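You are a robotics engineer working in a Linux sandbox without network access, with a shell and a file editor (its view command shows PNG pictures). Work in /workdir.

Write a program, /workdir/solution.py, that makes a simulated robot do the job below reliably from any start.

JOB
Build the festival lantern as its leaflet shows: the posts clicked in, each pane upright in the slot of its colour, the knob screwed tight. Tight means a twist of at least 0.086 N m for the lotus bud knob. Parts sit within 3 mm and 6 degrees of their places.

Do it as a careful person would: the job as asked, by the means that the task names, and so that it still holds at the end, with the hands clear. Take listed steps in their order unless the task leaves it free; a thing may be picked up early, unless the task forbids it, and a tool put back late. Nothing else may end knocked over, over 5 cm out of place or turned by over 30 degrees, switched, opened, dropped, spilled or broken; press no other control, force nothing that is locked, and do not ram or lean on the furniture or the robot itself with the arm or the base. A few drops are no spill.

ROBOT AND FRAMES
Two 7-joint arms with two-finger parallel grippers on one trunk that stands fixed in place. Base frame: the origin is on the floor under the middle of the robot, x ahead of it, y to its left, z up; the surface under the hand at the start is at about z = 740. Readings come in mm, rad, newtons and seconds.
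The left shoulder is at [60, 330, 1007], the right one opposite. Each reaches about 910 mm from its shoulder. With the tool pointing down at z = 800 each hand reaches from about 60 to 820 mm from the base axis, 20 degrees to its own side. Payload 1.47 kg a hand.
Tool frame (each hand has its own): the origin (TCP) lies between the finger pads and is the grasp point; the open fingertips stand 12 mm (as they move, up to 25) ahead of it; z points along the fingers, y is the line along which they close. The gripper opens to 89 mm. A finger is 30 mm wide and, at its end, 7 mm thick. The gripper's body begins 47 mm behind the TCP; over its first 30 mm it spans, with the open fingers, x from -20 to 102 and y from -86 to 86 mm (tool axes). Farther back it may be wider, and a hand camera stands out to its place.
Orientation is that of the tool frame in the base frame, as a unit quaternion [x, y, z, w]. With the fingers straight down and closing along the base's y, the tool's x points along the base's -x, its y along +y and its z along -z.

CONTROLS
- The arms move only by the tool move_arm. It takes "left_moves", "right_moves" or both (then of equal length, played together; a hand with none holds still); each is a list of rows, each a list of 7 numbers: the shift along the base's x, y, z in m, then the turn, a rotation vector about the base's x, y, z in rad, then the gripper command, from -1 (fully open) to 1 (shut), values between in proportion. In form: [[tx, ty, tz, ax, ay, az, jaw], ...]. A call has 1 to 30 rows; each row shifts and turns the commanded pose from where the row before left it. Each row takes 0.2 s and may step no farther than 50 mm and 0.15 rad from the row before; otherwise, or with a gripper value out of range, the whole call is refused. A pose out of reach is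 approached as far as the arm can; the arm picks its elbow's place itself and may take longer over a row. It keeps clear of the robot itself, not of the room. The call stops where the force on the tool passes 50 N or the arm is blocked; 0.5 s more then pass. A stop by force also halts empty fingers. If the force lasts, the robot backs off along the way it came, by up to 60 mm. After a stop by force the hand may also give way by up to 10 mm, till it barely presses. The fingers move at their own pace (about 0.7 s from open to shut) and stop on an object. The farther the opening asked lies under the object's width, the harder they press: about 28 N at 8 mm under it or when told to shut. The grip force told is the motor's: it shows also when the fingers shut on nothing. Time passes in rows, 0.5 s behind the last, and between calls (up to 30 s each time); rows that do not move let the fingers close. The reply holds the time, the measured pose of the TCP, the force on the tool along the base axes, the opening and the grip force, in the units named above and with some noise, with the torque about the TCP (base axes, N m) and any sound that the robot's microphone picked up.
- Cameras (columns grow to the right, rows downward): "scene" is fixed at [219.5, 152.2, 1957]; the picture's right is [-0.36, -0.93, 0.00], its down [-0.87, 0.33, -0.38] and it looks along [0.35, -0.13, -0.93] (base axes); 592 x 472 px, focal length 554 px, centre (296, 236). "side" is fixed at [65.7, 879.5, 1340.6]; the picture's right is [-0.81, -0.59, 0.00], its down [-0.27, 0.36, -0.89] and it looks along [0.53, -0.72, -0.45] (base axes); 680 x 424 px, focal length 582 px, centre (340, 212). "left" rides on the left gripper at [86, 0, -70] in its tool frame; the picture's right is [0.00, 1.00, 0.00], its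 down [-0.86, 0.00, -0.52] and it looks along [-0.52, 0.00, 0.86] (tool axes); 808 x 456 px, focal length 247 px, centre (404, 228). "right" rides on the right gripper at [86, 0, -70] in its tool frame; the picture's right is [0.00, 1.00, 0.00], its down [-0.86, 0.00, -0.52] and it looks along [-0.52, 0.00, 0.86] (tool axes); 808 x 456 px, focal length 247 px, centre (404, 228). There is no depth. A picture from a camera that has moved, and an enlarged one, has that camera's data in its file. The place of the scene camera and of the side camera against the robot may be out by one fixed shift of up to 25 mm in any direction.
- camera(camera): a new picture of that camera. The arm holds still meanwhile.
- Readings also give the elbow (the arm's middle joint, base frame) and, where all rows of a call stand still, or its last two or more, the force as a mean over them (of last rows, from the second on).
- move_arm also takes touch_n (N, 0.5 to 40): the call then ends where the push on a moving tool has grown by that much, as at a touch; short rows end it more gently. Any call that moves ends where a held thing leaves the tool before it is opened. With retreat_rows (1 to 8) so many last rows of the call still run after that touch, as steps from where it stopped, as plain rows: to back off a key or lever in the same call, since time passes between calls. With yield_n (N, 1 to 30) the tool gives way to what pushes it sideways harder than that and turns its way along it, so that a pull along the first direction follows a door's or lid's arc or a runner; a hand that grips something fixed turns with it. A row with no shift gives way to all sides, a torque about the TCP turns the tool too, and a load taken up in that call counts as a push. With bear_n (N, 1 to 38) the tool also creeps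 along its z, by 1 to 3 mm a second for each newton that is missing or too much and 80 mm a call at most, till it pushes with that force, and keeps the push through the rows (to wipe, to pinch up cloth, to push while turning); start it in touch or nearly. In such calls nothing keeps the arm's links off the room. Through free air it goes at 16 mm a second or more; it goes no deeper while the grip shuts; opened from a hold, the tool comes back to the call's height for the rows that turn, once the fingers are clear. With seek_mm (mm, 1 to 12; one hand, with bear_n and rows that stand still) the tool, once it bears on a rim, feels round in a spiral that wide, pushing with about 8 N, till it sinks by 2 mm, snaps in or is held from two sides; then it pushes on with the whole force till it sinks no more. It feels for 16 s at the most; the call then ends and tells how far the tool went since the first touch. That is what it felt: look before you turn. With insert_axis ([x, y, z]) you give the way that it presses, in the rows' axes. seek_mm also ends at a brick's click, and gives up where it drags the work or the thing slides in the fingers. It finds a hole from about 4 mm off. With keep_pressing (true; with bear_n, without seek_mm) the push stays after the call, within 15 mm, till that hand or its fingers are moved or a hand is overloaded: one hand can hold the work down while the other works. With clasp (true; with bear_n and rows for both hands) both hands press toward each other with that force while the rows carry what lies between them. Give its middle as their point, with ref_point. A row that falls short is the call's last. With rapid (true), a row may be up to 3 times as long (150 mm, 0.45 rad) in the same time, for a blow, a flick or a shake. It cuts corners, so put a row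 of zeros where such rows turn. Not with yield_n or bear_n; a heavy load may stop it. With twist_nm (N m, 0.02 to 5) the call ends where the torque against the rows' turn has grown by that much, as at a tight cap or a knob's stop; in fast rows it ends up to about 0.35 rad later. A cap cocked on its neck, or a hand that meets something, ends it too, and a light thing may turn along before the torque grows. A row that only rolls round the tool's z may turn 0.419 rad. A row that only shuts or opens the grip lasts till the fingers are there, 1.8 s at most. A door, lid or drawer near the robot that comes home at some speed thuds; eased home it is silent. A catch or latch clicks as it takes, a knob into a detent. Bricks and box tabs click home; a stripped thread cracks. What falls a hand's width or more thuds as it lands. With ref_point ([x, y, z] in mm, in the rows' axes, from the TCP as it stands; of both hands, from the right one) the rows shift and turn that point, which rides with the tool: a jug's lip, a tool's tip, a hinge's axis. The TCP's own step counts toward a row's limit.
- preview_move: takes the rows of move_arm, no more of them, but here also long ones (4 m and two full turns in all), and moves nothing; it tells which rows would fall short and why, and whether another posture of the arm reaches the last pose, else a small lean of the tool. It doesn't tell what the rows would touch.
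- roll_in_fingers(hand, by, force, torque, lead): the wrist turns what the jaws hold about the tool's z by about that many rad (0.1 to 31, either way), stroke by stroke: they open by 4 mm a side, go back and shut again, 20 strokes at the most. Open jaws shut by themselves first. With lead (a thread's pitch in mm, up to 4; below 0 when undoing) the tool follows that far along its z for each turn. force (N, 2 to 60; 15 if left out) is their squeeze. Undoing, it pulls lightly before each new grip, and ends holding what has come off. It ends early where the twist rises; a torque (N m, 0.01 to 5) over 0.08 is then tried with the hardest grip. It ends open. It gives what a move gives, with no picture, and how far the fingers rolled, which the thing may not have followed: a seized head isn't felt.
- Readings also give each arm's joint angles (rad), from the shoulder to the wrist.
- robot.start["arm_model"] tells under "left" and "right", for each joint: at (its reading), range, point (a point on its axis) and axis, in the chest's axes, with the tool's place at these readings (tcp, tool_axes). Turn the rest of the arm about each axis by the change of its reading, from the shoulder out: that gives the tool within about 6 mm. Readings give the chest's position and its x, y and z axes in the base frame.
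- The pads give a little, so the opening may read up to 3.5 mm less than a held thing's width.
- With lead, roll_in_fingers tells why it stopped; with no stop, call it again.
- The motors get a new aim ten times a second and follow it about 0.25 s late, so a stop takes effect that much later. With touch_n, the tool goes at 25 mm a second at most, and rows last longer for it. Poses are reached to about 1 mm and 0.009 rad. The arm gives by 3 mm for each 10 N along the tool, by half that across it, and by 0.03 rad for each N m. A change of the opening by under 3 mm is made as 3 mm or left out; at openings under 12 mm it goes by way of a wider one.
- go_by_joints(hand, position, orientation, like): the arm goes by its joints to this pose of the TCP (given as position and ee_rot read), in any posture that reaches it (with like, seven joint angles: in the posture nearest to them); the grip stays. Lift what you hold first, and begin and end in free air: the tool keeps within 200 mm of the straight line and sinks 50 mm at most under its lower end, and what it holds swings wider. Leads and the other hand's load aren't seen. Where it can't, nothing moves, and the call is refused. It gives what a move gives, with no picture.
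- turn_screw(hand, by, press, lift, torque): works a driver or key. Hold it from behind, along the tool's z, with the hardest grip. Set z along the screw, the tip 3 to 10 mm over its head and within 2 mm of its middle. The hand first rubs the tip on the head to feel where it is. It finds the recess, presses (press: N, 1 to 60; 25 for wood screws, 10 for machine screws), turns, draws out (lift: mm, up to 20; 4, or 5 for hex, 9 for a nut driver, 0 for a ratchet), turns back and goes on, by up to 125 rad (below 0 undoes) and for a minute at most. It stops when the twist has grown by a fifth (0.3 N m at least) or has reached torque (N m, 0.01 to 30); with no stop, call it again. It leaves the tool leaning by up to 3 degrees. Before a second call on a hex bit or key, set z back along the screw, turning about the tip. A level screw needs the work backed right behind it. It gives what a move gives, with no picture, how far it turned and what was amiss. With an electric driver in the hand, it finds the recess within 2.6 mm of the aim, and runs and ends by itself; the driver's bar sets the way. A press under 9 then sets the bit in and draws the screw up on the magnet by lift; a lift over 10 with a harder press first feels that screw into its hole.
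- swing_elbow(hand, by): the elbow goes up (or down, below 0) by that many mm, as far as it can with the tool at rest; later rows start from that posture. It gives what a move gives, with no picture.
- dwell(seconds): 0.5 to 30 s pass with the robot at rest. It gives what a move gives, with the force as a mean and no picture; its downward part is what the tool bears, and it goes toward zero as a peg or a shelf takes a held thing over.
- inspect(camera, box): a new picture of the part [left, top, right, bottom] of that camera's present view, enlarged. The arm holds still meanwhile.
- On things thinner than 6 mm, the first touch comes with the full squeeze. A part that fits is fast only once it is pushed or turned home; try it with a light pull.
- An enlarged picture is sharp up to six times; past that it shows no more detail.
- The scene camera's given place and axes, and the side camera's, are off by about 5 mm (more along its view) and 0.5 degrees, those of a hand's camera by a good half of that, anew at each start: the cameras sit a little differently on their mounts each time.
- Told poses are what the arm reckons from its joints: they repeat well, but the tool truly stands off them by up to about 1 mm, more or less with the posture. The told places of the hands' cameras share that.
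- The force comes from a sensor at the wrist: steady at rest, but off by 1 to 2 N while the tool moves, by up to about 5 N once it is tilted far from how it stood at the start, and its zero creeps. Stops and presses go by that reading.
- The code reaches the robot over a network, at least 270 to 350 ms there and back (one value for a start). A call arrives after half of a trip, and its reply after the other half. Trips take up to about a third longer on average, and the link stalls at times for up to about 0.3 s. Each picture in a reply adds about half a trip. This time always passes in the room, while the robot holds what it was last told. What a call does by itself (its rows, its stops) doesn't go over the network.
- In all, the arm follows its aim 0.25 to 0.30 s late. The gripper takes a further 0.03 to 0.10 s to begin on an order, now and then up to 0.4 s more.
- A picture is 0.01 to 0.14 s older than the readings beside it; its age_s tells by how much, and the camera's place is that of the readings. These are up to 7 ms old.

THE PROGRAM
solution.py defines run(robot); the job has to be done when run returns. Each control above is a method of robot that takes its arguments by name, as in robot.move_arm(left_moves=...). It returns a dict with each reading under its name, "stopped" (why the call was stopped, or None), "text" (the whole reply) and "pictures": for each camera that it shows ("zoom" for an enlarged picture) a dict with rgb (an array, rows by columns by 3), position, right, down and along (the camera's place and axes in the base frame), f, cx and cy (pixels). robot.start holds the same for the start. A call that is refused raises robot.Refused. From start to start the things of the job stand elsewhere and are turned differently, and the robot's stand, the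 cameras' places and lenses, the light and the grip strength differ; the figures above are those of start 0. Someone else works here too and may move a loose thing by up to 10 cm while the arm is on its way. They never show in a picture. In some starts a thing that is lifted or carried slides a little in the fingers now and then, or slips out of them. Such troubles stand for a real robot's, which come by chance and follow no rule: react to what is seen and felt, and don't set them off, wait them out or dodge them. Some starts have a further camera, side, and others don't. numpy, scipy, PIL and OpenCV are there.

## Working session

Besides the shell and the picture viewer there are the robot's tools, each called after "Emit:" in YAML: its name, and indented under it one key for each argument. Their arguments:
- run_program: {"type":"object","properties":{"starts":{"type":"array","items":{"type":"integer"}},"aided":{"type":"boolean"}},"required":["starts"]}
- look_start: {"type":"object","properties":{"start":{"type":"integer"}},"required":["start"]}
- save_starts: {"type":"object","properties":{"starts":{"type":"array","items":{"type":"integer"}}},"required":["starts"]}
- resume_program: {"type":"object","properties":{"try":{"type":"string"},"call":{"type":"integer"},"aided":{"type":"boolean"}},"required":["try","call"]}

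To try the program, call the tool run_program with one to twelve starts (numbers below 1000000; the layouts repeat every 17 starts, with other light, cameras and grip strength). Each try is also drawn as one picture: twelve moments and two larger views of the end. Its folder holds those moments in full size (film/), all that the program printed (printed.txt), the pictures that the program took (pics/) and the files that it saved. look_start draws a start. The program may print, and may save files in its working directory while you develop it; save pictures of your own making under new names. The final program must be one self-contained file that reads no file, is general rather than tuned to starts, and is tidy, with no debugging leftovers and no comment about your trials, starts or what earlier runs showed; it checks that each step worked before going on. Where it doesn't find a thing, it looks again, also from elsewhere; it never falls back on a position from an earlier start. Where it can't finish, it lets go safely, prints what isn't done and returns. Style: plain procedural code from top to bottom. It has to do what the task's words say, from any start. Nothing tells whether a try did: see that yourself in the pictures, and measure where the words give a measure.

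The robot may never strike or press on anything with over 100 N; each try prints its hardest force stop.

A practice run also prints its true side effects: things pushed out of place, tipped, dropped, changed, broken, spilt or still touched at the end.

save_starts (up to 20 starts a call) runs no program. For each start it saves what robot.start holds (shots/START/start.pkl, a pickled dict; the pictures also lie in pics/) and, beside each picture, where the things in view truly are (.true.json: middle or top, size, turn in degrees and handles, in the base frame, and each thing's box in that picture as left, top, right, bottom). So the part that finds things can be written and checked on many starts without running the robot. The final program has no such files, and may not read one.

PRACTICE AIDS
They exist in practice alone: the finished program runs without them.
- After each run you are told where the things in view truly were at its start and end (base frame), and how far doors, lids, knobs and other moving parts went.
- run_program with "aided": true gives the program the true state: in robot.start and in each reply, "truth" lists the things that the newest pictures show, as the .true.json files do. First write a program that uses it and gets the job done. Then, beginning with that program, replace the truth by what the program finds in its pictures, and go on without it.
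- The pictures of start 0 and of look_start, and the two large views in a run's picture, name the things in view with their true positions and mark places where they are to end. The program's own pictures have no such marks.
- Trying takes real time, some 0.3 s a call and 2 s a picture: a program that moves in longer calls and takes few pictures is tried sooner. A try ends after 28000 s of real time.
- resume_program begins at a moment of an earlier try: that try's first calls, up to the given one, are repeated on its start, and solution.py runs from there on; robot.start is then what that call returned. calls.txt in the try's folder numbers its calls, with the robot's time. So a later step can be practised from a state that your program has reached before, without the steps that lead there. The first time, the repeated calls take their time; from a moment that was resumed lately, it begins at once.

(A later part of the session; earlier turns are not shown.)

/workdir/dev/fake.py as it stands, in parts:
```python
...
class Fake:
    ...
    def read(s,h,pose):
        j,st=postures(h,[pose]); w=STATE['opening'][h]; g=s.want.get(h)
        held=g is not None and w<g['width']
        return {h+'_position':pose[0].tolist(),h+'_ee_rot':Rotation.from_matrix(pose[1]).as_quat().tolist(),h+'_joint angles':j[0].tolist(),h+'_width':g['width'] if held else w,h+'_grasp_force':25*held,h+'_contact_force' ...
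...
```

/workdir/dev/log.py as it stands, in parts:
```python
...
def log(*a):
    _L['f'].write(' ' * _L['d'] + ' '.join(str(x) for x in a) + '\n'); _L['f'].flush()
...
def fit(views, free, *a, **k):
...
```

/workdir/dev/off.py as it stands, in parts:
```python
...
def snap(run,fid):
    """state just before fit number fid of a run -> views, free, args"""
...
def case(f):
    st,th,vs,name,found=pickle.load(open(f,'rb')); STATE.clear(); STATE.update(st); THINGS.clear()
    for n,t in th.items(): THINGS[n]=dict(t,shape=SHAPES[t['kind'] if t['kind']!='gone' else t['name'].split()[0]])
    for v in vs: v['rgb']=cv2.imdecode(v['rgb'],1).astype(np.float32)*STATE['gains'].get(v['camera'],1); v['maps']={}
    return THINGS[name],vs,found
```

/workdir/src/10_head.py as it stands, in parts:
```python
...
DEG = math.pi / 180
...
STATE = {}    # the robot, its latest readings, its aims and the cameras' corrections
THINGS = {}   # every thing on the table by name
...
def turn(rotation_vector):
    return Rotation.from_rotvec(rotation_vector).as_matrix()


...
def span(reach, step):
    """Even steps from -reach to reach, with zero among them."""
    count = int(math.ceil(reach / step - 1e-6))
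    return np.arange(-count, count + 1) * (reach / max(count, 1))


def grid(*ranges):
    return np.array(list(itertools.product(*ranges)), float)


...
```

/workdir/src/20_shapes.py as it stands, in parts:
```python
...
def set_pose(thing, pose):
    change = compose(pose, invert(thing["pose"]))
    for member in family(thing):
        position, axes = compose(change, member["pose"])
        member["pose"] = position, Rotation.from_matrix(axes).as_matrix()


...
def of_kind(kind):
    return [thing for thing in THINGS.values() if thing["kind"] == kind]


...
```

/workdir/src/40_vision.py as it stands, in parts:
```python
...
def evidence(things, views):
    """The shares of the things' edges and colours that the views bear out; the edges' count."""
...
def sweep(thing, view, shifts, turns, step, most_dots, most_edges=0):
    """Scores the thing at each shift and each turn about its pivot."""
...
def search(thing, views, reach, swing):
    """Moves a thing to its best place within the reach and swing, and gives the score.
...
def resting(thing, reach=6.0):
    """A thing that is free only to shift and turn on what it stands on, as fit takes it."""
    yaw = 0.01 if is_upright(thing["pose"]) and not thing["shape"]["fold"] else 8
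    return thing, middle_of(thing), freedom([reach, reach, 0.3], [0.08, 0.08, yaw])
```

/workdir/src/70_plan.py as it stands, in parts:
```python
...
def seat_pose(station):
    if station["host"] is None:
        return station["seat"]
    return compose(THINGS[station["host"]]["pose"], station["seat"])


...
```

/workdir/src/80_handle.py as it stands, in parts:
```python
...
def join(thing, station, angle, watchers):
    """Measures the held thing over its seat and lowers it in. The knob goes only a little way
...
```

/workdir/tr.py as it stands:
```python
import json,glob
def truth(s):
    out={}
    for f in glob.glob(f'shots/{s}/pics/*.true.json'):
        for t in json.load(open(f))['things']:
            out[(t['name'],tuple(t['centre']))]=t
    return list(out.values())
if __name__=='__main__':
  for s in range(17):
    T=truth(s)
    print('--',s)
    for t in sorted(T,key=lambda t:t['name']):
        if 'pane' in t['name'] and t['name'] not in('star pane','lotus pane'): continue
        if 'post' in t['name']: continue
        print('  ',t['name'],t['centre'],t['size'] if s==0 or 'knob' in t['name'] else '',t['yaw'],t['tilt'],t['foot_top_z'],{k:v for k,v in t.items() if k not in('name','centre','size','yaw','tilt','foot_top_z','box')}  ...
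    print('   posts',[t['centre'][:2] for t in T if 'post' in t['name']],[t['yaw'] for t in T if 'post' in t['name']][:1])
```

```bash
cd /workdir && cat lg.sh; awk '/panes_stand/{c++} c==1' runs/032_start3/log.txt | cut -c1-190 | head -60
```

```text
#!/bin/bash
# lg.sh RUN FROM TO : compact log between call numbers
awk -v a=$2 -v b=$3 'match($0,/#[0-9]+ t/){n=substr($0,RSTART+1,RLENGTH-3)+0} n>b{exit} n>=a' /workdir/runs/$1*/log.txt | grep -v "travel\|fit \[[0-9]*\] scene\|^ *[<>] find_lost\|^ *> \(find_again\|let_go\|plan_move\|take\|look_at\)\|^ *< \(find_again\|let_go\) True" | sed 's/stopped in row \([0-9]*\)[^:]*: \(.\{30\}\).*/STOP\1 \2/; s/{.touch_n.: \([0-9]*\)}/T\1/; s/^ *//; s/  */ /g; s/\[ /[/g' | cut -c1-${W:-125}
CHECKPOINT 1110 panes_stand 
```

```bash
cd /workdir && grep -n "panes_stand\|look_round" runs/032_start3/log.txt | head -20; grep "fit .* pane 1 \|> panes_stand" runs/032_start3/log.txt | cut -c1-170 | head; grep -n "def look_round" -A22 src/57_fallen.py; ls runs/032_start3/pics | head -50 | tr '\n' ' '
```

```text
1:CHECKPOINT 1110 panes_stand 
2:> panes_stand
3: > look_round [484.9 -46.6 740. ] [260 340] [900 970] [0.70 1.10]
26: < look_round [view:scene view:side view:right view:right view:right view:left] 
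63:< panes_stand False (12s)
155:CHECKPOINT 1167 panes_stand 
156:> panes_stand
157: > look_round [486.4 -47.5 740. ] [260 340] [900 970] [0.70 1.10]
181: < look_round [view:scene view:side view:right view:right view:right view:left] 
218:< panes_stand True (11s)
376:CHECKPOINT 1241 panes_stand 
377:> panes_stand
378: > look_round [485.4 -47.8 740. ] [260 340] [900 970] [0.70 1.10]
404: < look_round [view:scene view:side view:right view:right view:right view:left] 
441:< panes_stand True (13s)
> panes_stand
 fit [1, 2, 3, 4, 5, 6, 7] scene pane 1 [541.4  -5.8 758.1] yaw 127.0 z [5.3 4. ] moved [-0.3 -1.6  0.1] 0.6deg ev 0.89 0.47 1146
 fit [8, 9, 10, 11, 12, 13, 14] scene pane 1 [542.   -4.7 758.1] yaw 127.7 z [-6.8 -4.8] moved [ 0.4 -0.5  0.1] 0.8deg ev 0.55 0.36 738
 fit [15, 16, 17, 18, 19, 20, 21] scene pane 1 [542.3  -6.1 758.1] yaw 127.2 z [-0.   0.8] moved [ 0.7 -1.9  0.1] 1.2deg ev 0.60 0.39 804
> panes_stand
 fit [144, 145, 146, 147, 148, 149, 150] scene pane 1 [542.6  -4.3 758.2] yaw 127.7 z [5.5 5.3] moved [-0.5  1.9  0.2] 0.5deg ev 0.59 0.40 912
 fit [151, 152, 153, 154, 155, 156, 157] scene pane 1 [543.4  -6.2 758.2] yaw 127.8 z [-5.6 -3.2] moved [0.4 0.  0.2] 0.6deg ev 0.59 0.42 516
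 fit [158, 159, 160, 161, 162, 163, 164] scene pane 1 [542.8  -5.8 758. ] yaw 127.4 z [0.4 1.3] moved [-0.3  0.5  0.1] 0.6deg ev 0.55 0.44 606
> panes_stand
 fit [330, 331, 332, 333, 334, 335, 336] scene pane 1 [540.9  -4.8 757.9] yaw 128.8 z [6.  5.5] moved [-0.9  1.8  0.2] 0.9deg ev 0.62 0.40 936
30:def look_round(spot, aways=(70, 200, 330), levels=(990, 1070), leans=(0.2, 0.7)):
31-    """Views from many sides of what lies round a spot on the table."""
32-    around, rays = spot + grid(span(130, 65), span(130, 65), (5, 130)), [np.zeros(3)]
33-    for hand in HANDS:
34-        park(hand)
35-    views = [photo(camera, around) for camera in fixed_cameras()]
36-    for hand, count in zip(sorted(HANDS, key=lambda hand: norm(spot - shoulder(hand))), (3, 2)):
37-        tree, lens = obstacles(hand), lens_of(hand)
38-        options = viewpoints(hand, spot, tree, aways, levels, leans)
39-        for _ in range(count):
40-            ranked = []
41-            for pose, awkward in options:
42-                view = lens_at(lens, pose)
43-                ray = view["told"][0] - spot
44-                novelty = min(norm(unit(ray) - np.array(rays)).min(), 0.7)
45-                ranked.append((norm(ray) / 600 + 0.4 * awkward - 1.5 * novelty
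46-                               - in_sight(view, around, []).mean(), pose))
47-            if go_and_look(hand, ranked, tree):
48-                views.append(photo(hand, around))
49-                rays.append(unit(lens_of(hand)["told"][0] - spot))
50-        park(hand)
51-    return [view for view in views if view]
52-
1177_zoom.json 1177_zoom.png 1181_zoom.json 1181_zoom.png 1182_zoom.json 1182_zoom.png 1184_zoom.json 1184_zoom.png 1186_zoom.json 1186_zoom.png 1189_zoom.json 1189_zoom.png 1194_zoom.json 1194_zoom.png 1196_zoom.json 1196_zoom.png 1198_scene.json 1198_scene.png 1201_zoom.json 1201_zoom.png 1212_right.json 1212_right.png 1213_zoom.json 1213_zoom.png 1214_zoom.json 1214_zoom.png 1217_right.json 1217_right.png 1218_zoom.json 1218_zoom.png 1234_zoom.json 1234_zoom.png 1235_zoom.json 1235_zoom.png 1238_zoom.json 1238_zoom.png 1239_zoom.json 1239_zoom.png 1241_zoom.json 1241_zoom.png 1243_zoom.json 1243_zoom.png 1246_zoom.json 1246_zoom.png 1251_zoom.json 1251_zoom.png 1253_zoom.json 1253_zoom.png 1256_scene.json 1256_scene.png 
```

```bash
cd /workdir && cat src/40_vision.py
```

```text
# ---------------------------------------------------------------- pictures

def camera_pose(picture):
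    axes = np.array([picture["right"], picture["down"], picture["along"]], float).T
    return vec(*picture["position"]), Rotation.from_matrix(axes).as_matrix()


def make_view(camera, picture):
    """A picture with its camera's data, colour-balanced on the table's wood."""
    view = {"camera": camera, "told": camera_pose(picture), "error": ORIGIN, "f": picture["f"],
            "centre": vec(picture["cx"], picture["cy"]) - 0.5, "maps": {},
            "rgb": np.asarray(picture["rgb"], np.float32), **robot_in_view(camera)}
    if camera not in STATE["gains"]:
        table = grid(range(260, 1000, 12), range(-620, 620, 12), [TABLE])
        table = table[in_sight(view, table, [])]
        if len(table) > 50:
            wood = np.median(sample(view["rgb"], project(view, table)), axis=0)
            STATE["gains"][camera] = (vec(130, 98, 66) / wood).astype(np.float32)
    view["rgb"] = view["rgb"] * STATE["gains"].get(camera, 1)
    return view


def robot_in_view(camera):
    """The grippers as boxes and the arms as balls, for telling what they hide from a camera."""
    grippers, balls = {}, np.zeros((0, 4))
    for hand in HANDS:
        boxes = hand_boxes(STATE[hand + "_width"])
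        if hand == camera:
            boxes = boxes[:9]
        else:
            middles, radii = arm_balls(hand, np.array([STATE[hand + "_joint angles"]]))
            balls = np.r_[balls, np.c_[middles[0], radii + 10]]
        planes = [np.r_[np.c_[-LEVEL, low], np.c_[LEVEL, -high]] for low, high in boxes]
        grippers[hand] = np.array(planes), tool_pose(hand)
    return {"grippers": grippers, "balls": balls}


def eye_of(view):
    return compose(compose(view["told"], STATE["mounts"][view["camera"]]), view["error"])


def project(view, points):
    seen = carry(invert(eye_of(view)), points)
    return view["centre"] + view["f"] * seen[..., :2] / np.maximum(seen[..., 2:], 1)


def pixel_size(view, points):
    return np.maximum(carry(invert(eye_of(view)), points)[..., 2], 1) / view["f"]


def sample(image, pixels):
    """The image's values at any array of pixels; zero outside it."""
    flat = pixels.reshape(-1, 2).astype(np.float32)
    rows = np.resize(flat, (len(flat) // 1000 + 1, 1000, 2))
    values = cv2.remap(image, rows, None, cv2.INTER_LINEAR).reshape(-1, *image.shape[2:])
    return values[:len(flat)].reshape(pixels.shape[:-1] + image.shape[2:])


def photo(camera, points=None):
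    """A new view; with points, enlarged to the part that holds them. None if they are not in it."""
    if points is None:
        return make_view(camera, STATE["robot"].camera(camera=camera)["pictures"][camera])
    lens = lens_of(camera)
    size = vec(*lens["rgb"].shape[1::-1])
    pixels = project(lens, points)
    low, high = np.clip(pixels.min(0), 0, size), np.clip(pixels.max(0), 0, size)
    if (high - low).min() < 4:
        return None
    half = np.maximum((high - low) / 2 + 3, size / 12)
    box = np.r_[np.maximum((low + high) / 2 - half, 0), np.minimum((low + high) / 2 + half, size)]
    reply = STATE["robot"].inspect(camera=camera, box=[int(edge) for edge in box])
    return make_view(camera, reply["pictures"]["zoom"])


def lens_of(camera):
    """A camera's first view, moved to where the camera and the arms are now."""
    first = STATE["first views"][camera]
    if camera in HANDS:
        first = lens_at(first, tool_pose(camera))
    return dict(first, **robot_in_view(camera))


def lens_at(view, tool):
    """A hand's view as it would be with the tool at another pose."""
    planes, pose = view["grippers"][view["camera"]]
    return dict(view, told=compose(tool, compose(invert(pose), view["told"])),
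                grippers={**view["grippers"], view["camera"]: (planes, tool)})


def room_round(things, margin):
    """Points that enclose the things with a margin."""
    skin = skin_of(things)
    return (skin[thinned(len(skin), 300), None] + margin * np.r_[LEVEL, -LEVEL]).reshape(-1, 3)


# ---------------------------------------------------------------- what a camera can see

def behind(solids, pose, points, eye):
    """Which points are hidden from the eye by convex solids that stand at the pose."""
    points, eye = carry(invert(pose), points), carry(invert(pose), eye)
    at_point = (solids[..., :3] @ points.T + solids[..., 3:] + 0.3).astype(np.float32)
    at_eye = (solids[..., :3] @ eye + solids[..., 3] + 0.3).astype(np.float32)[..., None]
    crossing = at_point / (at_point - at_eye + 1e-6)
    enters = np.where(at_point > 0, np.where(at_eye > 0, 2, crossing), 0).max(1)
    leaves = np.where(at_eye > 0, crossing, 1).min(1)
    return (enters < leaves).any(0)


def passes_balls(balls, points, eye):
    """For each ball (middle, radius) and each point: whether the line of sight meets the ball."""
    rays, middles = points - eye, balls[:, :3] - eye
    lengths, along = (rays * rays).sum(1), middles @ rays.T
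    share = np.clip(along / lengths, 0, 1)
    gaps = (middles * middles).sum(1)[:, None] - 2 * share * along + share ** 2 * lengths
    return gaps < balls[:, 3:] ** 2


def in_picture(view, points):
    pixels = project(view, points)
    inside = ((pixels > 4) & (pixels < vec(*view["rgb"].shape[1::-1]) - 5)).all(1)
    return inside & (pixel_size(view, points) * view["f"] > 25)


def in_sight(view, points, things):
    """Which points lie in the picture and are hidden neither by the things nor by the robot."""
    eye = eye_of(view)[0]
    seen = in_picture(view, points) & ~passes_balls(view["balls"], points, eye).any(0)
    blocks = [(planes, tool, tool[0], 190) for planes, tool in view["grippers"].values()]
    blocks += [(thing["shape"]["solids"], thing["pose"], middle_of(thing), thing["shape"]["radius"])
               for thing in things]
    balls = np.reshape([[*middle, radius] for _, _, middle, radius in blocks], (-1, 4))
    for (solids, pose, _, _), near in zip(blocks, passes_balls(balls, points, eye)):
        near &= seen
        if near.any():
            seen[near] = ~behind(solids, pose, points[near], eye)
    return seen


def with_others(view, things):
    """The things and all else that may hide them."""
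    return things if view.get("alone") else things + known_things(things)


def outline(thing, eye):
    """Points with directions on the thing's edges and, as the eye sees them, its round sides."""
    shape, eye = thing["shape"], carry(invert(thing["pose"]), eye)
    middles, radius, slope = shape["rods"][:, :3], shape["rods"][:, 3], shape["rods"][:, 4]
    to_eye = eye - middles
    cosine = (radius + slope * to_eye[:, 2]) / np.maximum(norm(to_eye[:, :2]), 1e-6)
    edges = [shape["edges"]]
    for side in (-1, 1):
        angle = np.arctan2(to_eye[:, 1], to_eye[:, 0]) + side * np.arccos(np.clip(cosine, -1, 1))
        outward = np.c_[np.cos(angle), np.sin(angle), 0 * angle]
        edges.append(np.c_[middles + radius[:, None] * outward,
                           unit(slope[:, None] * outward + UP)][np.abs(cosine) < 0.9])
    edges = np.vstack(edges)
    return carry(thing["pose"], edges[:, :3]), edges[:, 3:] @ thing["pose"][1].T


def edges_in_sight(view, things, most):
    """Edge points that the view shows, with the normals of the planes through them and the eye."""
    eye = eye_of(view)[0]
    points, directions = map(np.vstack, zip(*[outline(thing, eye) for thing in things]))
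    normals = np.cross(directions, unit(points - eye))
    keep = np.flatnonzero((norm(normals) > 0.25) & in_picture(view, points))
    keep = keep[thinned(len(keep), 2 * most)]
    keep = keep[in_sight(view, points[keep], with_others(view, things))]
    keep = keep[thinned(len(keep), most)]
    return points[keep], unit(normals[keep])


def dots_in_sight(view, things, most):
    """Points of the things' skins that the view shows, with their colours' numbers."""
    rows, total = [], sum(len(thing["shape"]["dots"]) for thing in things)
    for thing in things:
        dots = thing["shape"]["dots"]
        dots = dots[:4 * most * len(dots) // total + 1]
        points, normals = carry(thing["pose"], dots[:, :3]), dots[:, 3:6] @ thing["pose"][1].T
        colours = dots[:, 6].copy()
        if thing["colour"]:
            colours[:] = COLOUR_NAMES.index(thing["colour"])
        facing = (normals * unit(eye_of(view)[0] - points)).sum(1) > 0.15
        rows.append(np.c_[points, colours][facing])
    rows = np.vstack(rows)
    rows = rows[in_sight(view, rows[:, :3], with_others(view, things))]
    rows = rows[thinned(len(rows), most)]
    return rows[:, :3], rows[:, 3].astype(int)


def across_edges(view, normals):
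    """The direction in the picture across each edge."""
    return unit((normals @ eye_of(view)[1])[:, :2])


# ---------------------------------------------------------------- colours and edges

def chroma(rgb):
    logs = np.log(rgb + 12)
    return logs[..., :2] - logs[..., 1:]


def colour_distance(tints, name):
    if name == "dyed":
        return np.min([colour_distance(tints, colour) for colour in PANE_ORDER], axis=0)
    dull, strong = np.reshape(COLOURS[name], (2, 2)).astype(np.float32)
    share = np.clip((tints - dull) @ (strong - dull) / norm(strong - dull) ** 2, 0, 1)
    return norm(tints - dull - share[..., None] * (strong - dull))


def likeness(tints, name):
    """From 0 to 1, how much these tints are of this colour rather than of the table's."""
    own, wood = (1 / (1 + (colour_distance(tints, n) / 0.12) ** 2) for n in (name, "wood"))
    if name == "wood":
        return own
    foreign = np.clip(1 - 2.5 * wood, 0, 1)
    return 0.8 * own ** 2 / (own ** 2 + wood ** 2 + 0.05) + 0.2 * foreign


def shrunk(image, factor):
    small = cv2.resize(image, None, fx=1 / factor, fy=1 / factor, interpolation=cv2.INTER_AREA)
    return cv2.GaussianBlur(small, (0, 0), 0.6)


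def shrink_for(view, point, step):
    """By what factor a view is shrunk so that a pixel at the point is about a step wide."""
    return int(np.clip(step / pixel_size(view, point), 1, min(view["rgb"].shape[:2]) / 4))


def scaled_map(view, name, shrink):
    """A colour's likeness, or the edges' doubled directions, in the view shrunk by a factor."""
    maps = view["maps"]
    if (name, shrink) not in maps and name == "edges":
        logs = np.log(shrunk(view["rgb"], shrink) + 25)
        across, down = cv2.Sobel(logs, -1, 1, 0) / 8, cv2.Sobel(logs, -1, 0, 1) / 8
        field = np.dstack([(across ** 2 - down ** 2).sum(2), (2 * across * down).sum(2)])
        maps[name, shrink] = cv2.GaussianBlur(field / (norm(field)[..., None] + 0.004), (0, 0), 0.5)
    elif (name, shrink) not in maps:
        first = 2 if shrink > 3 else 1
        if (name, -first) not in maps:
            maps[name, -first] = likeness(chroma(shrunk(view["rgb"], first)), name)
        maps[name, shrink] = shrunk(maps[name, -first].astype(np.float32), shrink / first)
    return maps[name, shrink]


def sample_map(view, name, shrink, pixels):
    return sample(scaled_map(view, name, shrink), (pixels + 0.5) / shrink - 0.5)


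def edge_offsets(view, points, normals, reach):
    """How far, in mm across each edge, the picture shows it from its place; and if it does."""
    if "smooth" not in view["maps"]:
        view["maps"]["smooth"] = np.log(cv2.GaussianBlur(view["rgb"], (0, 0), 0.8) + 25)
    pixels, across = project(view, points), across_edges(view, normals)
    size = pixel_size(view, points) * norm((normals @ eye_of(view)[1])[:, :2])
    width = np.maximum(reach / size, 1.2)
    steps = np.linspace(-2, 2, 33)
    line = pixels[:, None] + (width[:, None] * steps)[..., None] * across[:, None]
    slope = 0
    for aside in (-1.5, 0, 1.5):
        here = line + aside * (across[:, ::-1] * (1, -1))[:, None]
        half = (np.maximum(width / 8, 0.8)[:, None] * across)[:, None]
        slope = slope + (sample(view["maps"]["smooth"], here + half)
                         - sample(view["maps"]["smooth"], here - half)) / 3
    slope = norm(slope)
    before, middle, after = slope[:, :-2], slope[:, 1:-1], slope[:, 2:]
    peaks = (middle > before) & (middle >= after) & (middle > 0.03)
    merit = peaks * np.minimum(middle, 0.3) * np.exp(-steps[1:-1] ** 2)
    best = np.arange(len(points)), merit.argmax(1)
    fine = 0.5 * (before - after)[best] / np.minimum((before - 2 * middle + after)[best], -1e-6)
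    return (steps[1:-1][best[1]] + np.clip(fine, -1, 1) / 8) * width * size, peaks[best]


def evidence(things, views):
    """The shares of the things' edges and colours that the views bear out; the edges' count."""
    found, alike = [np.zeros(0)], [np.zeros(0)]
    for view in views:
        points, normals = edges_in_sight(view, things, 400)
        dots, colours = dots_in_sight(view, things, 200)
        if len(points) < 8 or not len(dots):
            continue
        offsets, seen = edge_offsets(view, points, normals, 1.0)
        found.append(seen & (np.abs(offsets) < 0.45 + 0.5 * pixel_size(view, points)))
        tints = chroma(sample(view["rgb"], project(view, dots)))
        alike += [likeness(tints[colours == c], COLOUR_NAMES[c]) for c in set(colours)]
    found, alike = np.concatenate(found), np.concatenate(alike)
    return (found.mean(), alike.mean(), len(found)) if len(found) else (0.0, 0.0, 0)


# ---------------------------------------------------------------- fitting shapes to pictures

def pivot_of(thing):
    """What a thing turns about: the finger pads, its foot in a holder, or else its middle."""
    if thing["host"] in HANDS:
        return carry(tool_pose(thing["host"]), vec(0, 0, 12))
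    return thing["pose"][0] if thing["host"] else middle_of(thing)


def surround(view, things, margin):
    """Points that the view shows just outside the things' outline."""
    skin, eye = skin_of(things), eye_of(view)
    seen = carry(invert(eye), skin[thinned(len(skin), 400)])
    depth = max(seen[:, 2].mean(), 1)
    flat = seen[:, :2] / np.maximum(seen[:, 2:], 1) * depth
    around = ring_of(1, 0, 24)[:, :2]
    farthest = flat[(around @ flat.T).argmax(1)] + margin * around
    farthest = np.r_[farthest, (farthest + np.roll(farthest, 1, 0)) / 2]
    return carry(eye, np.c_[farthest, np.full(48, depth)])


def sweep(thing, view, shifts, turns, step, most_dots, most_edges=0):
    """Scores the thing at each shift and each turn about its pivot."""
    start, pivot = thing["pose"], pivot_of(thing)
    members = family(thing) if step > 1.2 else firm_family(thing)
    shrink = shrink_for(view, middle_of(thing), step)
    scores = np.zeros((len(turns), len(shifts)))
    for row, rotation in zip(scores, turns):
        set_pose(thing, pivoted(start, turn(rotation), pivot))
        dots, colours = dots_in_sight(view, members, most_dots)
        for colour in set(colours):
            pixels = project(view, dots[colours == colour] + shifts[:, None])
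            row += sample_map(view, COLOUR_NAMES[colour], shrink, pixels).sum(1) / (len(dots) + 5)
        if thing["host"] is None:
            pixels = project(view, surround(view, members, 3 + step) + shifts[:, None])
            row += 0.4 * (sample_map(view, "wood", shrink, pixels).mean(1) - 1)
        if most_edges:
            points, normals = edges_in_sight(view, members, most_edges)
            x, y = across_edges(view, normals).T
            field = sample_map(view, "edges", shrink, project(view, points + shifts[:, None]))
            row += (field * np.c_[x * x - y * y, 2 * x * y]).sum((1, 2)) / (len(points) + 10)
    set_pose(thing, start)
    return scores


def search(thing, views, reach, swing):
    """Moves a thing to its best place within the reach and swing, and gives the score.

    A resting thing moves in the table's plane, a held one in that of the finger pads."""
    radius, fold, axes = thing["shape"]["radius"], thing["shape"]["fold"], LEVEL
    if thing["host"] in HANDS:
        axes = tool_pose(thing["host"])[1][:, [2, 0, 1]]
    elif is_upright(thing["pose"]):
        swing = min(swing, math.pi / fold) if fold else 0.0
    finest = max(1.0, 0.7 * pixel_size(views[0], middle_of(thing)))
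    while True:
        step = max(reach / 11, swing * radius / 28, finest)
        shifts = grid(span(reach, step), span(reach, step), [0]) @ axes.T
        turns = np.outer(span(swing, 2 * step / radius), axes[:, 2])
        scores = np.mean([sweep(thing, view, shifts, turns, step, 150, 250) for view in views], 0)
        row, column = np.unravel_index(scores.argmax(), scores.shape)
        set_pose(thing, shifted(pivoted(thing["pose"], turn(turns[row]), pivot_of(thing)),
                                shifts[column]))
        if step <= finest:
            return scores.max()
        reach, swing = min(reach, 2 * step), min(swing, 4 * step / radius)


def freedom(shifts, turns, axes=LEVEL):
    """How far something may be off: mm along and degrees about these axes, as a weight matrix."""
    weights = np.zeros((6, 6))
    weights[:3, :3] = axes / np.square(shifts) @ axes.T
    weights[3:, 3:] = axes / np.square(np.multiply(turns, DEG)) @ axes.T
    return weights


def fit(views, free, reaches=(2.5, 1.5, 1.0, 0.7, 0.7)):
    """Fits things to the edges in the views by robust least squares.

    free lists (thing, pivot, freedom); each thing's riders go with it. Each view may be a little
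    off as well, the first hand's least. Gives the covariance of the things' poses."""
    weights = [weight for _, _, weight in free]
    for view in views:
        shift, angle = (0.8, 0.15) if view["camera"] in HANDS else (2.0, 0.1)
        if view["camera"] == views[0]["camera"] in HANDS:
            shift, angle = 0.1, 0.03
        weights.append(freedom([shift] * 3, [angle] * 3))
        view["error"] = ORIGIN
    prior = np.zeros((6 * len(weights), 6 * len(weights)))
    for k, weight in enumerate(weights):
        prior[6 * k:6 * k + 6, 6 * k:6 * k + 6] = weight
    pivots = [carry(invert(thing["pose"]), pivot) for thing, pivot, _ in free]
    moved = np.zeros(len(prior))
    for reach in reaches:
        matrix, pull = prior.copy(), -prior @ moved
        for (v, view), (k, (thing, _, _)) in itertools.product(enumerate(views), enumerate(free)):
            points, normals = edges_in_sight(view, firm_family(thing), 500)
            if len(points) < 8:
                continue
            offsets, seen = edge_offsets(view, points, normals, reach)
            eye, size = eye_of(view), pixel_size(view, points)
            rows = np.zeros((len(points), len(weights), 6))
            rows[:, k] = np.c_[normals, np.cross(points - carry(thing["pose"], pivots[k]), normals)]
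            rows[:, len(free) + v] = -np.c_[normals @ eye[1],
                                            np.cross(points - eye[0], normals) @ eye[1]]
            rows = rows.reshape(len(points), -1)
            trust = seen / (1 + (offsets / np.maximum(0.5 * reach, 0.5 * size)) ** 2)
            trust *= min(0.5, 60 / len(points)) / (0.2 ** 2 + (0.4 * size) ** 2)
            matrix += rows.T * trust @ rows
            pull += rows.T @ (trust * offsets)
        step = np.linalg.solve(matrix, pull)
        moved += step
        changes = [(change[:3], turn(change[3:])) for change in step.reshape(-1, 6)]
        for (thing, _, _), pivot, (shift, rotation) in zip(free, pivots, changes):
            pose = pivoted(thing["pose"], rotation, carry(thing["pose"], pivot))
            set_pose(thing, shifted(pose, shift))
        for view, change in zip(views, changes[len(free):]):
            view["error"] = compose(view["error"], change)
    return np.linalg.inv(matrix)[:6 * len(free), :6 * len(free)]


def resting(thing, reach=6.0):
    """A thing that is free only to shift and turn on what it stands on, as fit takes it."""
    yaw = 0.01 if is_upright(thing["pose"]) and not thing["shape"]["fold"] else 8
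    return thing, middle_of(thing), freedom([reach, reach, 0.3], [0.08, 0.08, yaw])
```

```bash
cd /workdir && sed -n 157,218p runs/032_start3/log.txt | grep "fit" | sed 's/\[[0-9, ]*\] scene//' | cut -c1-150; cat mont.py; python3 mont.py v/a.png 4 480 runs/032_start3/f014[6-9].jpg runs/032_start3/f0150.jpg runs/032_start3/f000[3-5].jpg
```

```text
 fit  base [486.1 -46.5 739.7] yaw 7.0 z [ 0. -0.] moved [-0.3  1.  -0.3] 0.2deg ev 0.61 0.64 1304
 fit  pane 1 [542.6  -4.3 758.2] yaw 127.7 z [5.5 5.3] moved [-0.5  1.9  0.2] 0.5deg ev 0.59 0.40 912
 fit  base [486.3 -46.  739.4] yaw 6.9 z [ 0.1 -0. ] moved [ 0.2  0.5 -0.3] 0.1deg ev 0.67 0.67 1326
 fit  pane 1 [543.4  -6.2 758.2] yaw 127.8 z [-5.6 -3.2] moved [0.4 0.  0.2] 0.6deg ev 0.59 0.42 516
 fit  base [486.1 -46.2 739.5] yaw 6.9 z [ 0.1 -0.1] moved [-0.2 -0.2  0.1] 0.1deg ev 0.66 0.67 1326
 fit  pane 1 [542.8  -5.8 758. ] yaw 127.4 z [0.4 1.3] moved [-0.3  0.5  0.1] 0.6deg ev 0.55 0.44 606
 fit  base [486.3 -46.4 739.5] yaw 6.8 z [ 0.  -0.1] moved [ 0.2 -0.2 -0. ] 0.1deg ev 0.65 0.67 1318
 fit  pane 2 [418.4 -18.  757.6] yaw -115.9 z [-2.3  1. ] moved [-1.1  0.  -0. ] 1.3deg ev 0.57 0.20 176
 fit  base [486.1 -46.  739.4] yaw 6.7 z [ 0.  -0.2] moved [-0.2  0.4 -0.1] 0.1deg ev 0.66 0.67 1317
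 fit  pane 2 [419.5 -16.6 757.9] yaw -114.8 z [ 8.5 -3.8] moved [-0.   1.4  0.2] 1.2deg ev 0.50 0.20 157
 fit  base [485.7 -45.7 739.4] yaw 6.5 z [-0.  -0.2] moved [-0.4  0.3  0.1] 0.1deg ev 0.66 0.67 1315
 fit  pane 2 [421.  -14.7 757.7] yaw -118.7 z [ 0.7 -0.1] moved [1.5 3.3 0. ] 4.0deg ev 0.83 0.18 174
 fit  base [485.7 -46.  739.5] yaw 6.5 z [-0.  -0.2] moved [-0.1 -0.3  0.1] 0.0deg ev 0.65 0.67 1324
 fit  pane 3 [ 492.7 -115.4  757.3] yaw 5.9 z [ 0.8 -6.3] moved [-0.4  0.7  0.1] 0.3deg ev 0.56 0.67 1274
 fit  base [485.5 -46.  739.6] yaw 6.6 z [-0.  -0.2] moved [-0.1  0.1  0.1] 0.0deg ev 0.63 0.68 1357
 fit  pane 3 [ 492.8 -115.7  757.2] yaw 4.8 z [-0.5  7.2] moved [-0.2  0.4  0.1] 0.9deg ev 0.57 0.68 961
 fit  base [485.6 -46.3 739.8] yaw 6.6 z [-0.  -0.2] moved [ 0.1 -0.3  0.2] 0.1deg ev 0.68 0.67 1320
 fit  pane 3 [ 492.9 -116.4  757.2] yaw 6.1 z [0.3 0.4] moved [-0.2 -0.3  0. ] 0.6deg ev 0.84 0.71 1210
 fit  base [485.6 -46.1 739.7] yaw 6.7 z [-0.  -0.2] moved [-0.   0.2 -0.1] 0.0deg ev 0.65 0.67 1320
 fit  pane 4 [477.2  21.9 758. ] yaw -174.4 z [-0.4  7.2] moved [ 0.4 -0.2  0. ] 0.9deg ev 0.52 0.57 722
 fit  base [485.5 -46.1 739.5] yaw 6.6 z [-0.1 -0.2] moved [-0.1  0.  -0.2] 0.0deg ev 0.64 0.67 1330
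 fit  pane 4 [477.   22.4 758. ] yaw -173.2 z [ 0.9 -6.9] moved [0.2 0.2 0. ] 0.4deg ev 0.43 0.55 530
 fit  base [485.5 -45.7 740. ] yaw 6.6 z [-0.1 -0.3] moved [0.1 0.3 0.5] 0.1deg ev 0.65 0.66 1324
 fit  pane 4 [476.6  22.4 758. ] yaw -173.6 z [0.3 0.3] moved [-0.1  0.3  0. ] 0.2deg ev 0.78 0.54 685
 fit  base [485.3 -46.1 739.6] yaw 6.7 z [-0.1 -0.3] moved [-0.3 -0.4 -0.4] 0.1deg ev 0.63 0.67 1354
 fit  pane 5 [430.  -90.  757.8] yaw 123.7 z [6.6 4.2] moved [ 0.1 -0.6  0. ] 1.1deg ev 0.53 0.57 410
 fit  base [485.5 -46.  739.5] yaw 6.7 z [-0.1 -0.3] moved [ 0.2  0.1 -0.1] 0.0deg ev 0.66 0.67 1312
 fit  pane 5 [430.5 -89.7 757.8] yaw 125.5 z [-4.9 -3. ] moved [ 0.6 -0.4  0. ] 1.0deg ev 0.41 0.65 827
 fit  base [485.8 -45.6 739.5] yaw 6.7 z [-0.1 -0.3] moved [0.3 0.3 0. ] 0.0deg ev 0.66 0.67 1319
 fit  pane 5 [430.1 -89.8 757.6] yaw 124.3 z [0.5 0.4] moved [ 0.2 -0.5 -0.1] 0.5deg ev 0.73 0.63 656
 fit  base [485.6 -45.7 739.3] yaw 6.6 z [-0.1 -0.3] moved [-0.2 -0.1 -0.2] 0.0deg ev 0.63 0.67 1318
 fit  pane 6 [549.6 -73.1 757.6] yaw -113.1 z [-6.4  2.4] moved [0.2 0.6 0.1] 0.5deg ev 0.64 0.53 622
 fit  base [485.5 -45.5 739.8] yaw 6.6 z [-0.1 -0.3] moved [-0.2  0.2  0.4] 0.0deg ev 0.63 0.66 1311
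 fit  pane 6 [549.6 -73.4 757.4] yaw -111.9 z [ 6.1 -2.4] moved [ 0.2  0.3 -0.1] 1.0deg ev 0.54 0.44 1171
 fit  base [485.5 -45.2 739.8] yaw 6.6 z [-0.1 -0.3] moved [ 0.1  0.3 -0. ] 0.0deg ev 0.62 0.67 1321
 fit  pane 6 [549.2 -74.  757.4] yaw -112.7 z [ 0.3 -0. ] moved [-0.2 -0.2 -0.1] 0.3deg ev 0.87 0.58 774
import sys,cv2,numpy as np
def mont(out,ims,cols,w=None):
    ims=[cv2.imread(i) if isinstance(i,str) else i for i in ims]
    if w: ims=[cv2.resize(i,(w,int(i.shape[0]*w/i.shape[1])),interpolation=cv2.INTER_AREA) for i in ims]
    H=max(i.shape[0] for i in ims);W=max(i.shape[1] for i in ims)
    rows=(len(ims)+cols-1)//cols
    M=np.zeros((rows*H,cols*W,3),np.uint8)
    for k,i in enumerate(ims):
        M[k//cols*H:k//cols*H+i.shape[0],k%cols*W:k%cols*W+i.shape[1]]=i
    cv2.imwrite(out,M)
if __name__=='__main__':
    mont(sys.argv[1],sys.argv[4:],int(sys.argv[2]),int(sys.argv[3]) or None)
```

View /workdir/v/a.png

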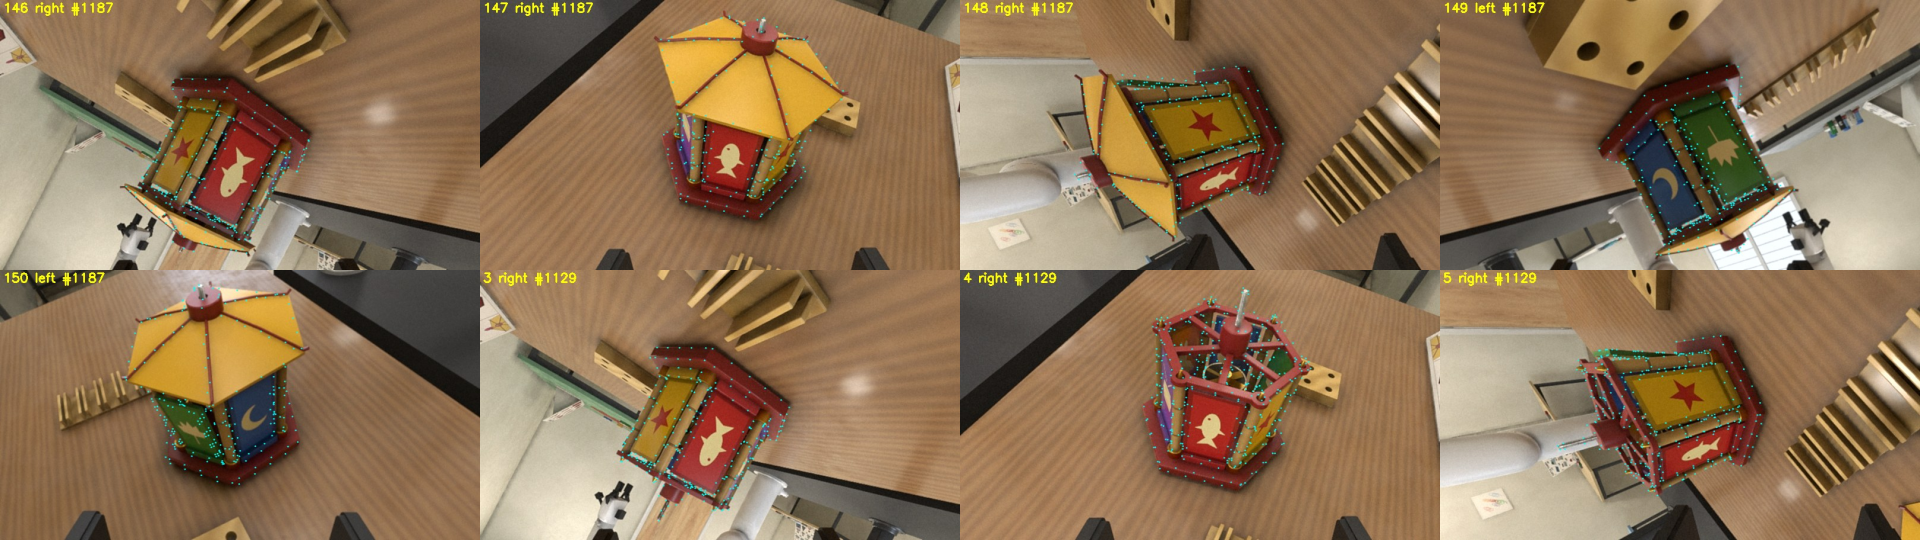

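```bash
cd /workdir; cat dev/off.py; ls runs | tail -30 | tr '\n' ' '; for r in runs/029* runs/03[12]*; do echo $r $(ls $r/pics 2>/dev/null | wc -l) $(grep -c "> panes_stand" $r/log.txt); done; grep -n "pane" src/20_shapes.py
```

```text
# offline helpers
import glob,pickle,sys,time,json,os
sys.path.insert(0,'/workdir'); os.chdir('/workdir')
exec(''.join(open(f).read() for f in sorted(glob.glob('/workdir/src/*.py'))))
from mont import mont
from tr import truth
np.set_printoptions(suppress=True,precision=2,linewidth=170)
draw_shapes()
def init(d):
    STATE.clear(); THINGS.clear(); STATE.update({k:v for k,v in d.items() if k!='pictures'})
    read_arm_model(d)
    STATE['gains']={}; STATE['mounts']={c:ORIGIN for c in d['pictures']}
    STATE['first views']={c:make_view(c,p) for c,p in d['pictures'].items()}
def overlay(view,things,k=1):
    im=np.clip(view['rgb'][:,:,::-1],0,255).astype(np.uint8).copy()
    if k!=1: im=cv2.resize(im,None,fx=k,fy=k,interpolation=cv2.INTER_CUBIC)
    if not things: return im
    P,n=edges_in_sight(view,things,3000)
    for q in (project(view,P)+.5)*k-.5: cv2.circle(im,tuple((q*8).round().astype(int).tolist()),5,(255,255,0),-1,cv2.LINE_AA,3)
    return im
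class Still:
    """a robot that stands parked; zooms are cut from saved tiles"""
    def __init__(s,d):
        s.start=d; s.d=d
        for t in d['tiles']: t['rgb']=cv2.imdecode(t['rgb'],1)
    def camera(s,camera): return {'pictures':{camera:s.d['pictures'][camera]}}
    def inspect(s,camera,box):
        p=dict(s.d['pictures'][camera]); H,W=p['rgb'].shape[:2]; k=min(W/(box[2]-box[0]),H/(box[3]-box[1]))
        z=dict(p,f=p['f']*k,cx=(p['cx']-box[0])*k,cy=(p['cy']-box[1])*k); size=(round((box[2]-box[0])*k),round((box[3]-box[1])*k)); out=np.zeros((size[1],size[0],3),np.uint8)
        for t in [p]+(s.d['tiles'] if camera=='scene' else []):
            a=z['f']/t['f']; M=np.array([[a,0,z['cx']-.5-a*(t['cx']-.5)],[0,a,z['cy']-.5-a*(t['cy']-.5)]])
            cv2.warpAffine(t['rgb'],M,size,out,cv2.INTER_LINEAR,cv2.BORDER_TRANSPARENT)
        z['rgb']=out; return {'pictures':{'zoom':z}}
import zlib
def snap(run,fid):
    """state just before fit number fid of a run -> views, free, args"""
    d=glob.glob(f'/workdir/runs/{run}*')[0]; f=open(d+'/snaps.bin','rb')
    while True:
        k,b=pickle.load(f)
        if k>fid: break
        last=b
        if k==fid: break
    st,th,vs,(free,a)=pickle.loads(zlib.decompress(last)); STATE.clear(); STATE.update(st); THINGS.clear()
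    for n,t in th.items(): THINGS[n]=dict(t,shape=SHAPES[t['name'].split()[0]])
    for v in vs:
        js=[(abs(int(os.path.basename(j).split('_')[0])-v['call']*1.03),j) for j in glob.glob(d+'/pics/*.json') if (lambda c:abs(c['f']-v['f'])<.06 and norm(vec(*c['position'])-v['told'][0])<.11 and abs(c['cx']-.5-v['centre'][0])<.11)(json.load(open(j)))]
        p=min(js)[1][:-4]+'png'; v['rgb']=cv2.imread(p)[:,:,::-1].astype(np.float32)*STATE['gains'].get(v['camera'],1); v['maps']={}
    return vs,[(THINGS[n],p,w) for n,p,w in free],a
def case(f):
    st,th,vs,name,found=pickle.load(open(f,'rb')); STATE.clear(); STATE.update(st); THINGS.clear()
    for n,t in th.items(): THINGS[n]=dict(t,shape=SHAPES[t['kind'] if t['kind']!='gone' else t['name'].split()[0]])
    for v in vs: v['rgb']=cv2.imdecode(v['rgb'],1).astype(np.float32)*STATE['gains'].get(v['camera'],1); v['maps']={}
    return THINGS[name],vs,found
028_start14 028_start3 028_start5 028_start6 029_start34 029_start35 029_start36 029_start37 029_start38 029_start39 029_start40 029_start41 029_start42 030_start0 030_start12 030_start15 030_start16 030_start2 030_start4 030_start7 030_start9 031_start1 031_start10 031_start11 031_start13 031_start14 031_start3 031_start5 031_start8 032_start3 runs/029_start34 0 1
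runs/029_start35 0 1
runs/029_start36 0 1
runs/029_start37 0 1
runs/029_start38 0 1
runs/029_start39 0 1
runs/029_start40 0 1
runs/029_start41 0 1
runs/029_start42 0 1
runs/031_start1 472 0
runs/031_start10 796 1
runs/031_start11 786 1
runs/031_start13 672 1
runs/031_start14 732 1
runs/031_start3 732 1
runs/031_start5 662 1
runs/031_start8 764 1
runs/032_start3 102 3
119:    shape = new_shape("pane", 2)
203:    """The same without the panes that it carries, for they may tip at any time."""
204:    return [member for member in family(thing) if member is thing or member["kind"] != "pane"]
```

```bash
cd /workdir && sed -n 117,130p src/20_shapes.py; cat > dev/t23.py <<'E'
# collect panes_stand cases
exec(open('/workdir/dev/off.py').read())
import re
os.makedirs('data/stand',exist_ok=True)
for d in sorted(glob.glob('runs/03[12]_*')):
    L=open(d+'/log.txt').read().split('\n'); k=0
    for i,l in enumerate(L):
        if l.strip().startswith('> panes_stand'):
            fid=next(int(re.search(r'fit \[(\d+)',m).group(1)) for m in L[i:] if 'fit [' in m)
            vs,_,_=snap(os.path.basename(d)+'/',fid) if False else (None,None,None)
            g=glob.glob; glob.glob=lambda p,g=g,d=d: ['/workdir/'+d] if p.endswith('*') and '/pics/' not in p else g(p)
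            vs,_,_=snap('x',fid); glob.glob=g
            for v in vs: v['rgb']=cv2.imencode('.png',(v['rgb']/STATE['gains'].get(v['camera'],1)).round().astype(np.uint8))[1]; v.pop('maps')
            th={n:{a:b for a,b in t.items() if a!='shape'} for n,t in THINGS.items()}
            pickle.dump((dict(STATE),th,vs,'base',None),open(f'data/stand/{os.path.basename(d)}_{k}.pkl','wb')); k+=1
            print(d,fid,len(vs))
E
python3 dev/t23.py; du -sh data/stand
```

```text
    for z in (43.5, 46.5, 88.5, 91.5):
        add_ring(shape, 6.1, z)
    shape = new_shape("pane", 2)
    add_box(shape, (-29.5, 29.5), (-2.5, 2.5), (0, 118), "dyed")
    for x, y in grid((-24.6, 24.6), (-2.5, 2.5)):
        add_line(shape, vec(x, y, 16), vec(x, y, 113))
    shape = new_shape("knob", 0)
    add_round(shape, [(12, -0.4), (12, 12.6)], "pink", rings=[0, 1])
    add_round(shape, [(12, 12.6), (13.3, 18.4), (12.2, 26.1), (7.4, 33.1), (1.2, 39.1)], "pink")
    add_ring(shape, 3, 0)


def draw_top():
    shape = new_shape("frame", 6)
runs/031_start10 2813 7
runs/031_start11 2471 7
runs/031_start13 1677 7
runs/031_start14 1903 7
runs/031_start3 1934 7
runs/031_start5 1658 7
runs/031_start8 2572 7
runs/032_start3 1 7
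runs/032_start3 144 7
runs/032_start3 330 7
33M	data/stand
```

```bash
cd /workdir && cat > dev/t24.py <<'E'
exec(open('/workdir/dev/off.py').read())
for f in sorted(glob.glob('data/stand/*'))[int(sys.argv[1])::int(sys.argv[2])]:
    base,views,_=case(f); fit(views,[resting(base,1.5)]); fit(views,[resting(base,1.5)]); out=[]
    for pane in of_kind('pane'):
        foot,axes=seat_pose(pane['station']); sc=[]
        leans=span(9*DEG,0.5*DEG)
        set_pose(pane,(foot,axes))
        s=sum(sweep(pane,v,grid(span(1.5,.75),span(1,.5),[0])@axes.T,np.outer(leans,axes[:,0]),1.0,200,250) for v in views).max(1)
        up=np.abs(leans)<3*DEG; tip=np.abs(leans)>4.9*DEG
        ev=[]
        for lean in (7,-7,0):
            best=0
            for dy in (-.7,0,.7):
                set_pose(pane,(foot+dy*axes[:,1],turn(lean*DEG*axes[:,0])@axes)); e=evidence([pane],views)[0]; best=max(best,e)
            ev.append(best)
        out.append(f"{leans[s.argmax()]/DEG:4.1f} d{s[tip].max()-s[up].max():5.2f} e{ev[0]:.2f}/{ev[1]:.2f}/{ev[2]:.2f}")
    print(f[11:-4].ljust(14),' | '.join(out),flush=True)
E
export OMP_NUM_THREADS=1 OPENBLAS_NUM_THREADS=1; python3 dev/t24.py 0 2 > /tmp/a & python3 dev/t24.py 1 2 > /tmp/b; wait; sort /tmp/a /tmp/b
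```

```text
031_start10_0  -4.5 d 0.19 e0.33/0.66/1.00 |  0.0 d-0.26 e0.38/0.42/0.49 |  9.0 d 0.35 e0.54/0.51/0.44 |  1.0 d-0.54 e0.46/0.46/0.80 | -0.5 d-0.60 e0.49/0.57/0.67 | -8.5 d 0.43 e0.65/0.62/0.87
031_start11_0   4.0 d-0.13 e0.54/0.42/0.79 |  0.0 d-0.55 e0.43/0.54/0.63 |  0.0 d-0.34 e0.48/0.51/0.90 |  0.0 d-0.34 e0.41/0.31/0.40 | -6.0 d 0.10 e0.46/0.60/0.86 | -0.5 d-0.92 e0.47/0.53/0.92
031_start13_0  -1.0 d-0.50 e0.56/0.49/0.78 |  1.0 d-0.41 e0.54/0.60/0.72 |  8.0 d 0.03 e0.53/0.64/0.71 | -1.5 d-0.07 e0.49/0.59/0.73 | -0.5 d-0.45 e0.45/0.55/0.76 | -0.5 d-0.98 e0.50/0.48/0.92
031_start14_0  -0.5 d-0.95 e0.45/0.44/0.87 | -0.5 d-0.55 e0.49/0.43/0.95 | -8.0 d 0.06 e0.42/0.54/0.77 |  8.0 d 0.58 e0.39/0.64/0.86 |  1.5 d-0.27 e0.60/0.43/0.65 |  0.0 d-0.11 e0.52/0.57/0.91
031_start3_0    7.0 d 1.06 e0.72/0.48/0.50 | -5.0 d 0.45 e0.52/0.56/0.89 | -1.0 d-0.70 e0.52/0.52/0.77 | -0.5 d-0.34 e0.46/0.44/0.75 |  9.0 d 0.29 e0.49/0.56/0.59 | -2.5 d-0.47 e0.49/0.56/0.81
031_start5_0   -1.0 d-0.72 e0.48/0.51/0.63 |  0.0 d-0.62 e0.41/0.33/0.74 |  0.0 d-0.19 e0.41/0.52/0.87 |  9.0 d 1.63 e0.48/0.47/0.35 |  0.5 d-0.50 e0.57/0.33/0.54 | -1.5 d-0.59 e0.55/0.46/0.73
031_start8_0   -1.0 d-0.39 e0.51/0.46/0.72 |  0.5 d-0.54 e0.45/0.43/0.75 | -3.5 d 0.14 e0.45/0.70/0.74 |  7.5 d 0.15 e0.43/0.41/0.60 |  0.0 d-0.63 e0.49/0.37/0.83 | -1.0 d-0.33 e0.57/0.44/0.63
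032_start3_0    6.5 d 1.62 e0.85/0.51/0.50 | -4.5 d 0.01 e0.36/0.52/0.70 | -1.0 d-0.89 e0.52/0.50/0.73 |  1.5 d-0.67 e0.41/0.46/0.74 | -1.5 d-1.42 e0.36/0.48/0.62 |  2.5 d-1.44 e0.51/0.57/0.86
032_start3_1    6.5 d 0.65 e0.77/0.51/0.51 | -4.5 d 0.18 e0.41/0.58/0.91 | -0.5 d-0.43 e0.50/0.45/0.69 |  0.0 d-0.37 e0.53/0.43/0.63 | -0.5 d-0.23 e0.40/0.53/0.44 | -2.5 d-0.40 e0.48/0.60/0.77
032_start3_2    6.5 d 1.28 e0.83/0.47/0.55 | -7.5 d 0.35 e0.40/0.57/0.67 | -0.5 d-0.51 e0.52/0.49/0.70 |  1.5 d-0.28 e0.43/0.46/0.86 | -1.5 d-0.19 e0.48/0.48/0.50 | -2.5 d-0.50 e0.50/0.59/0.84
```

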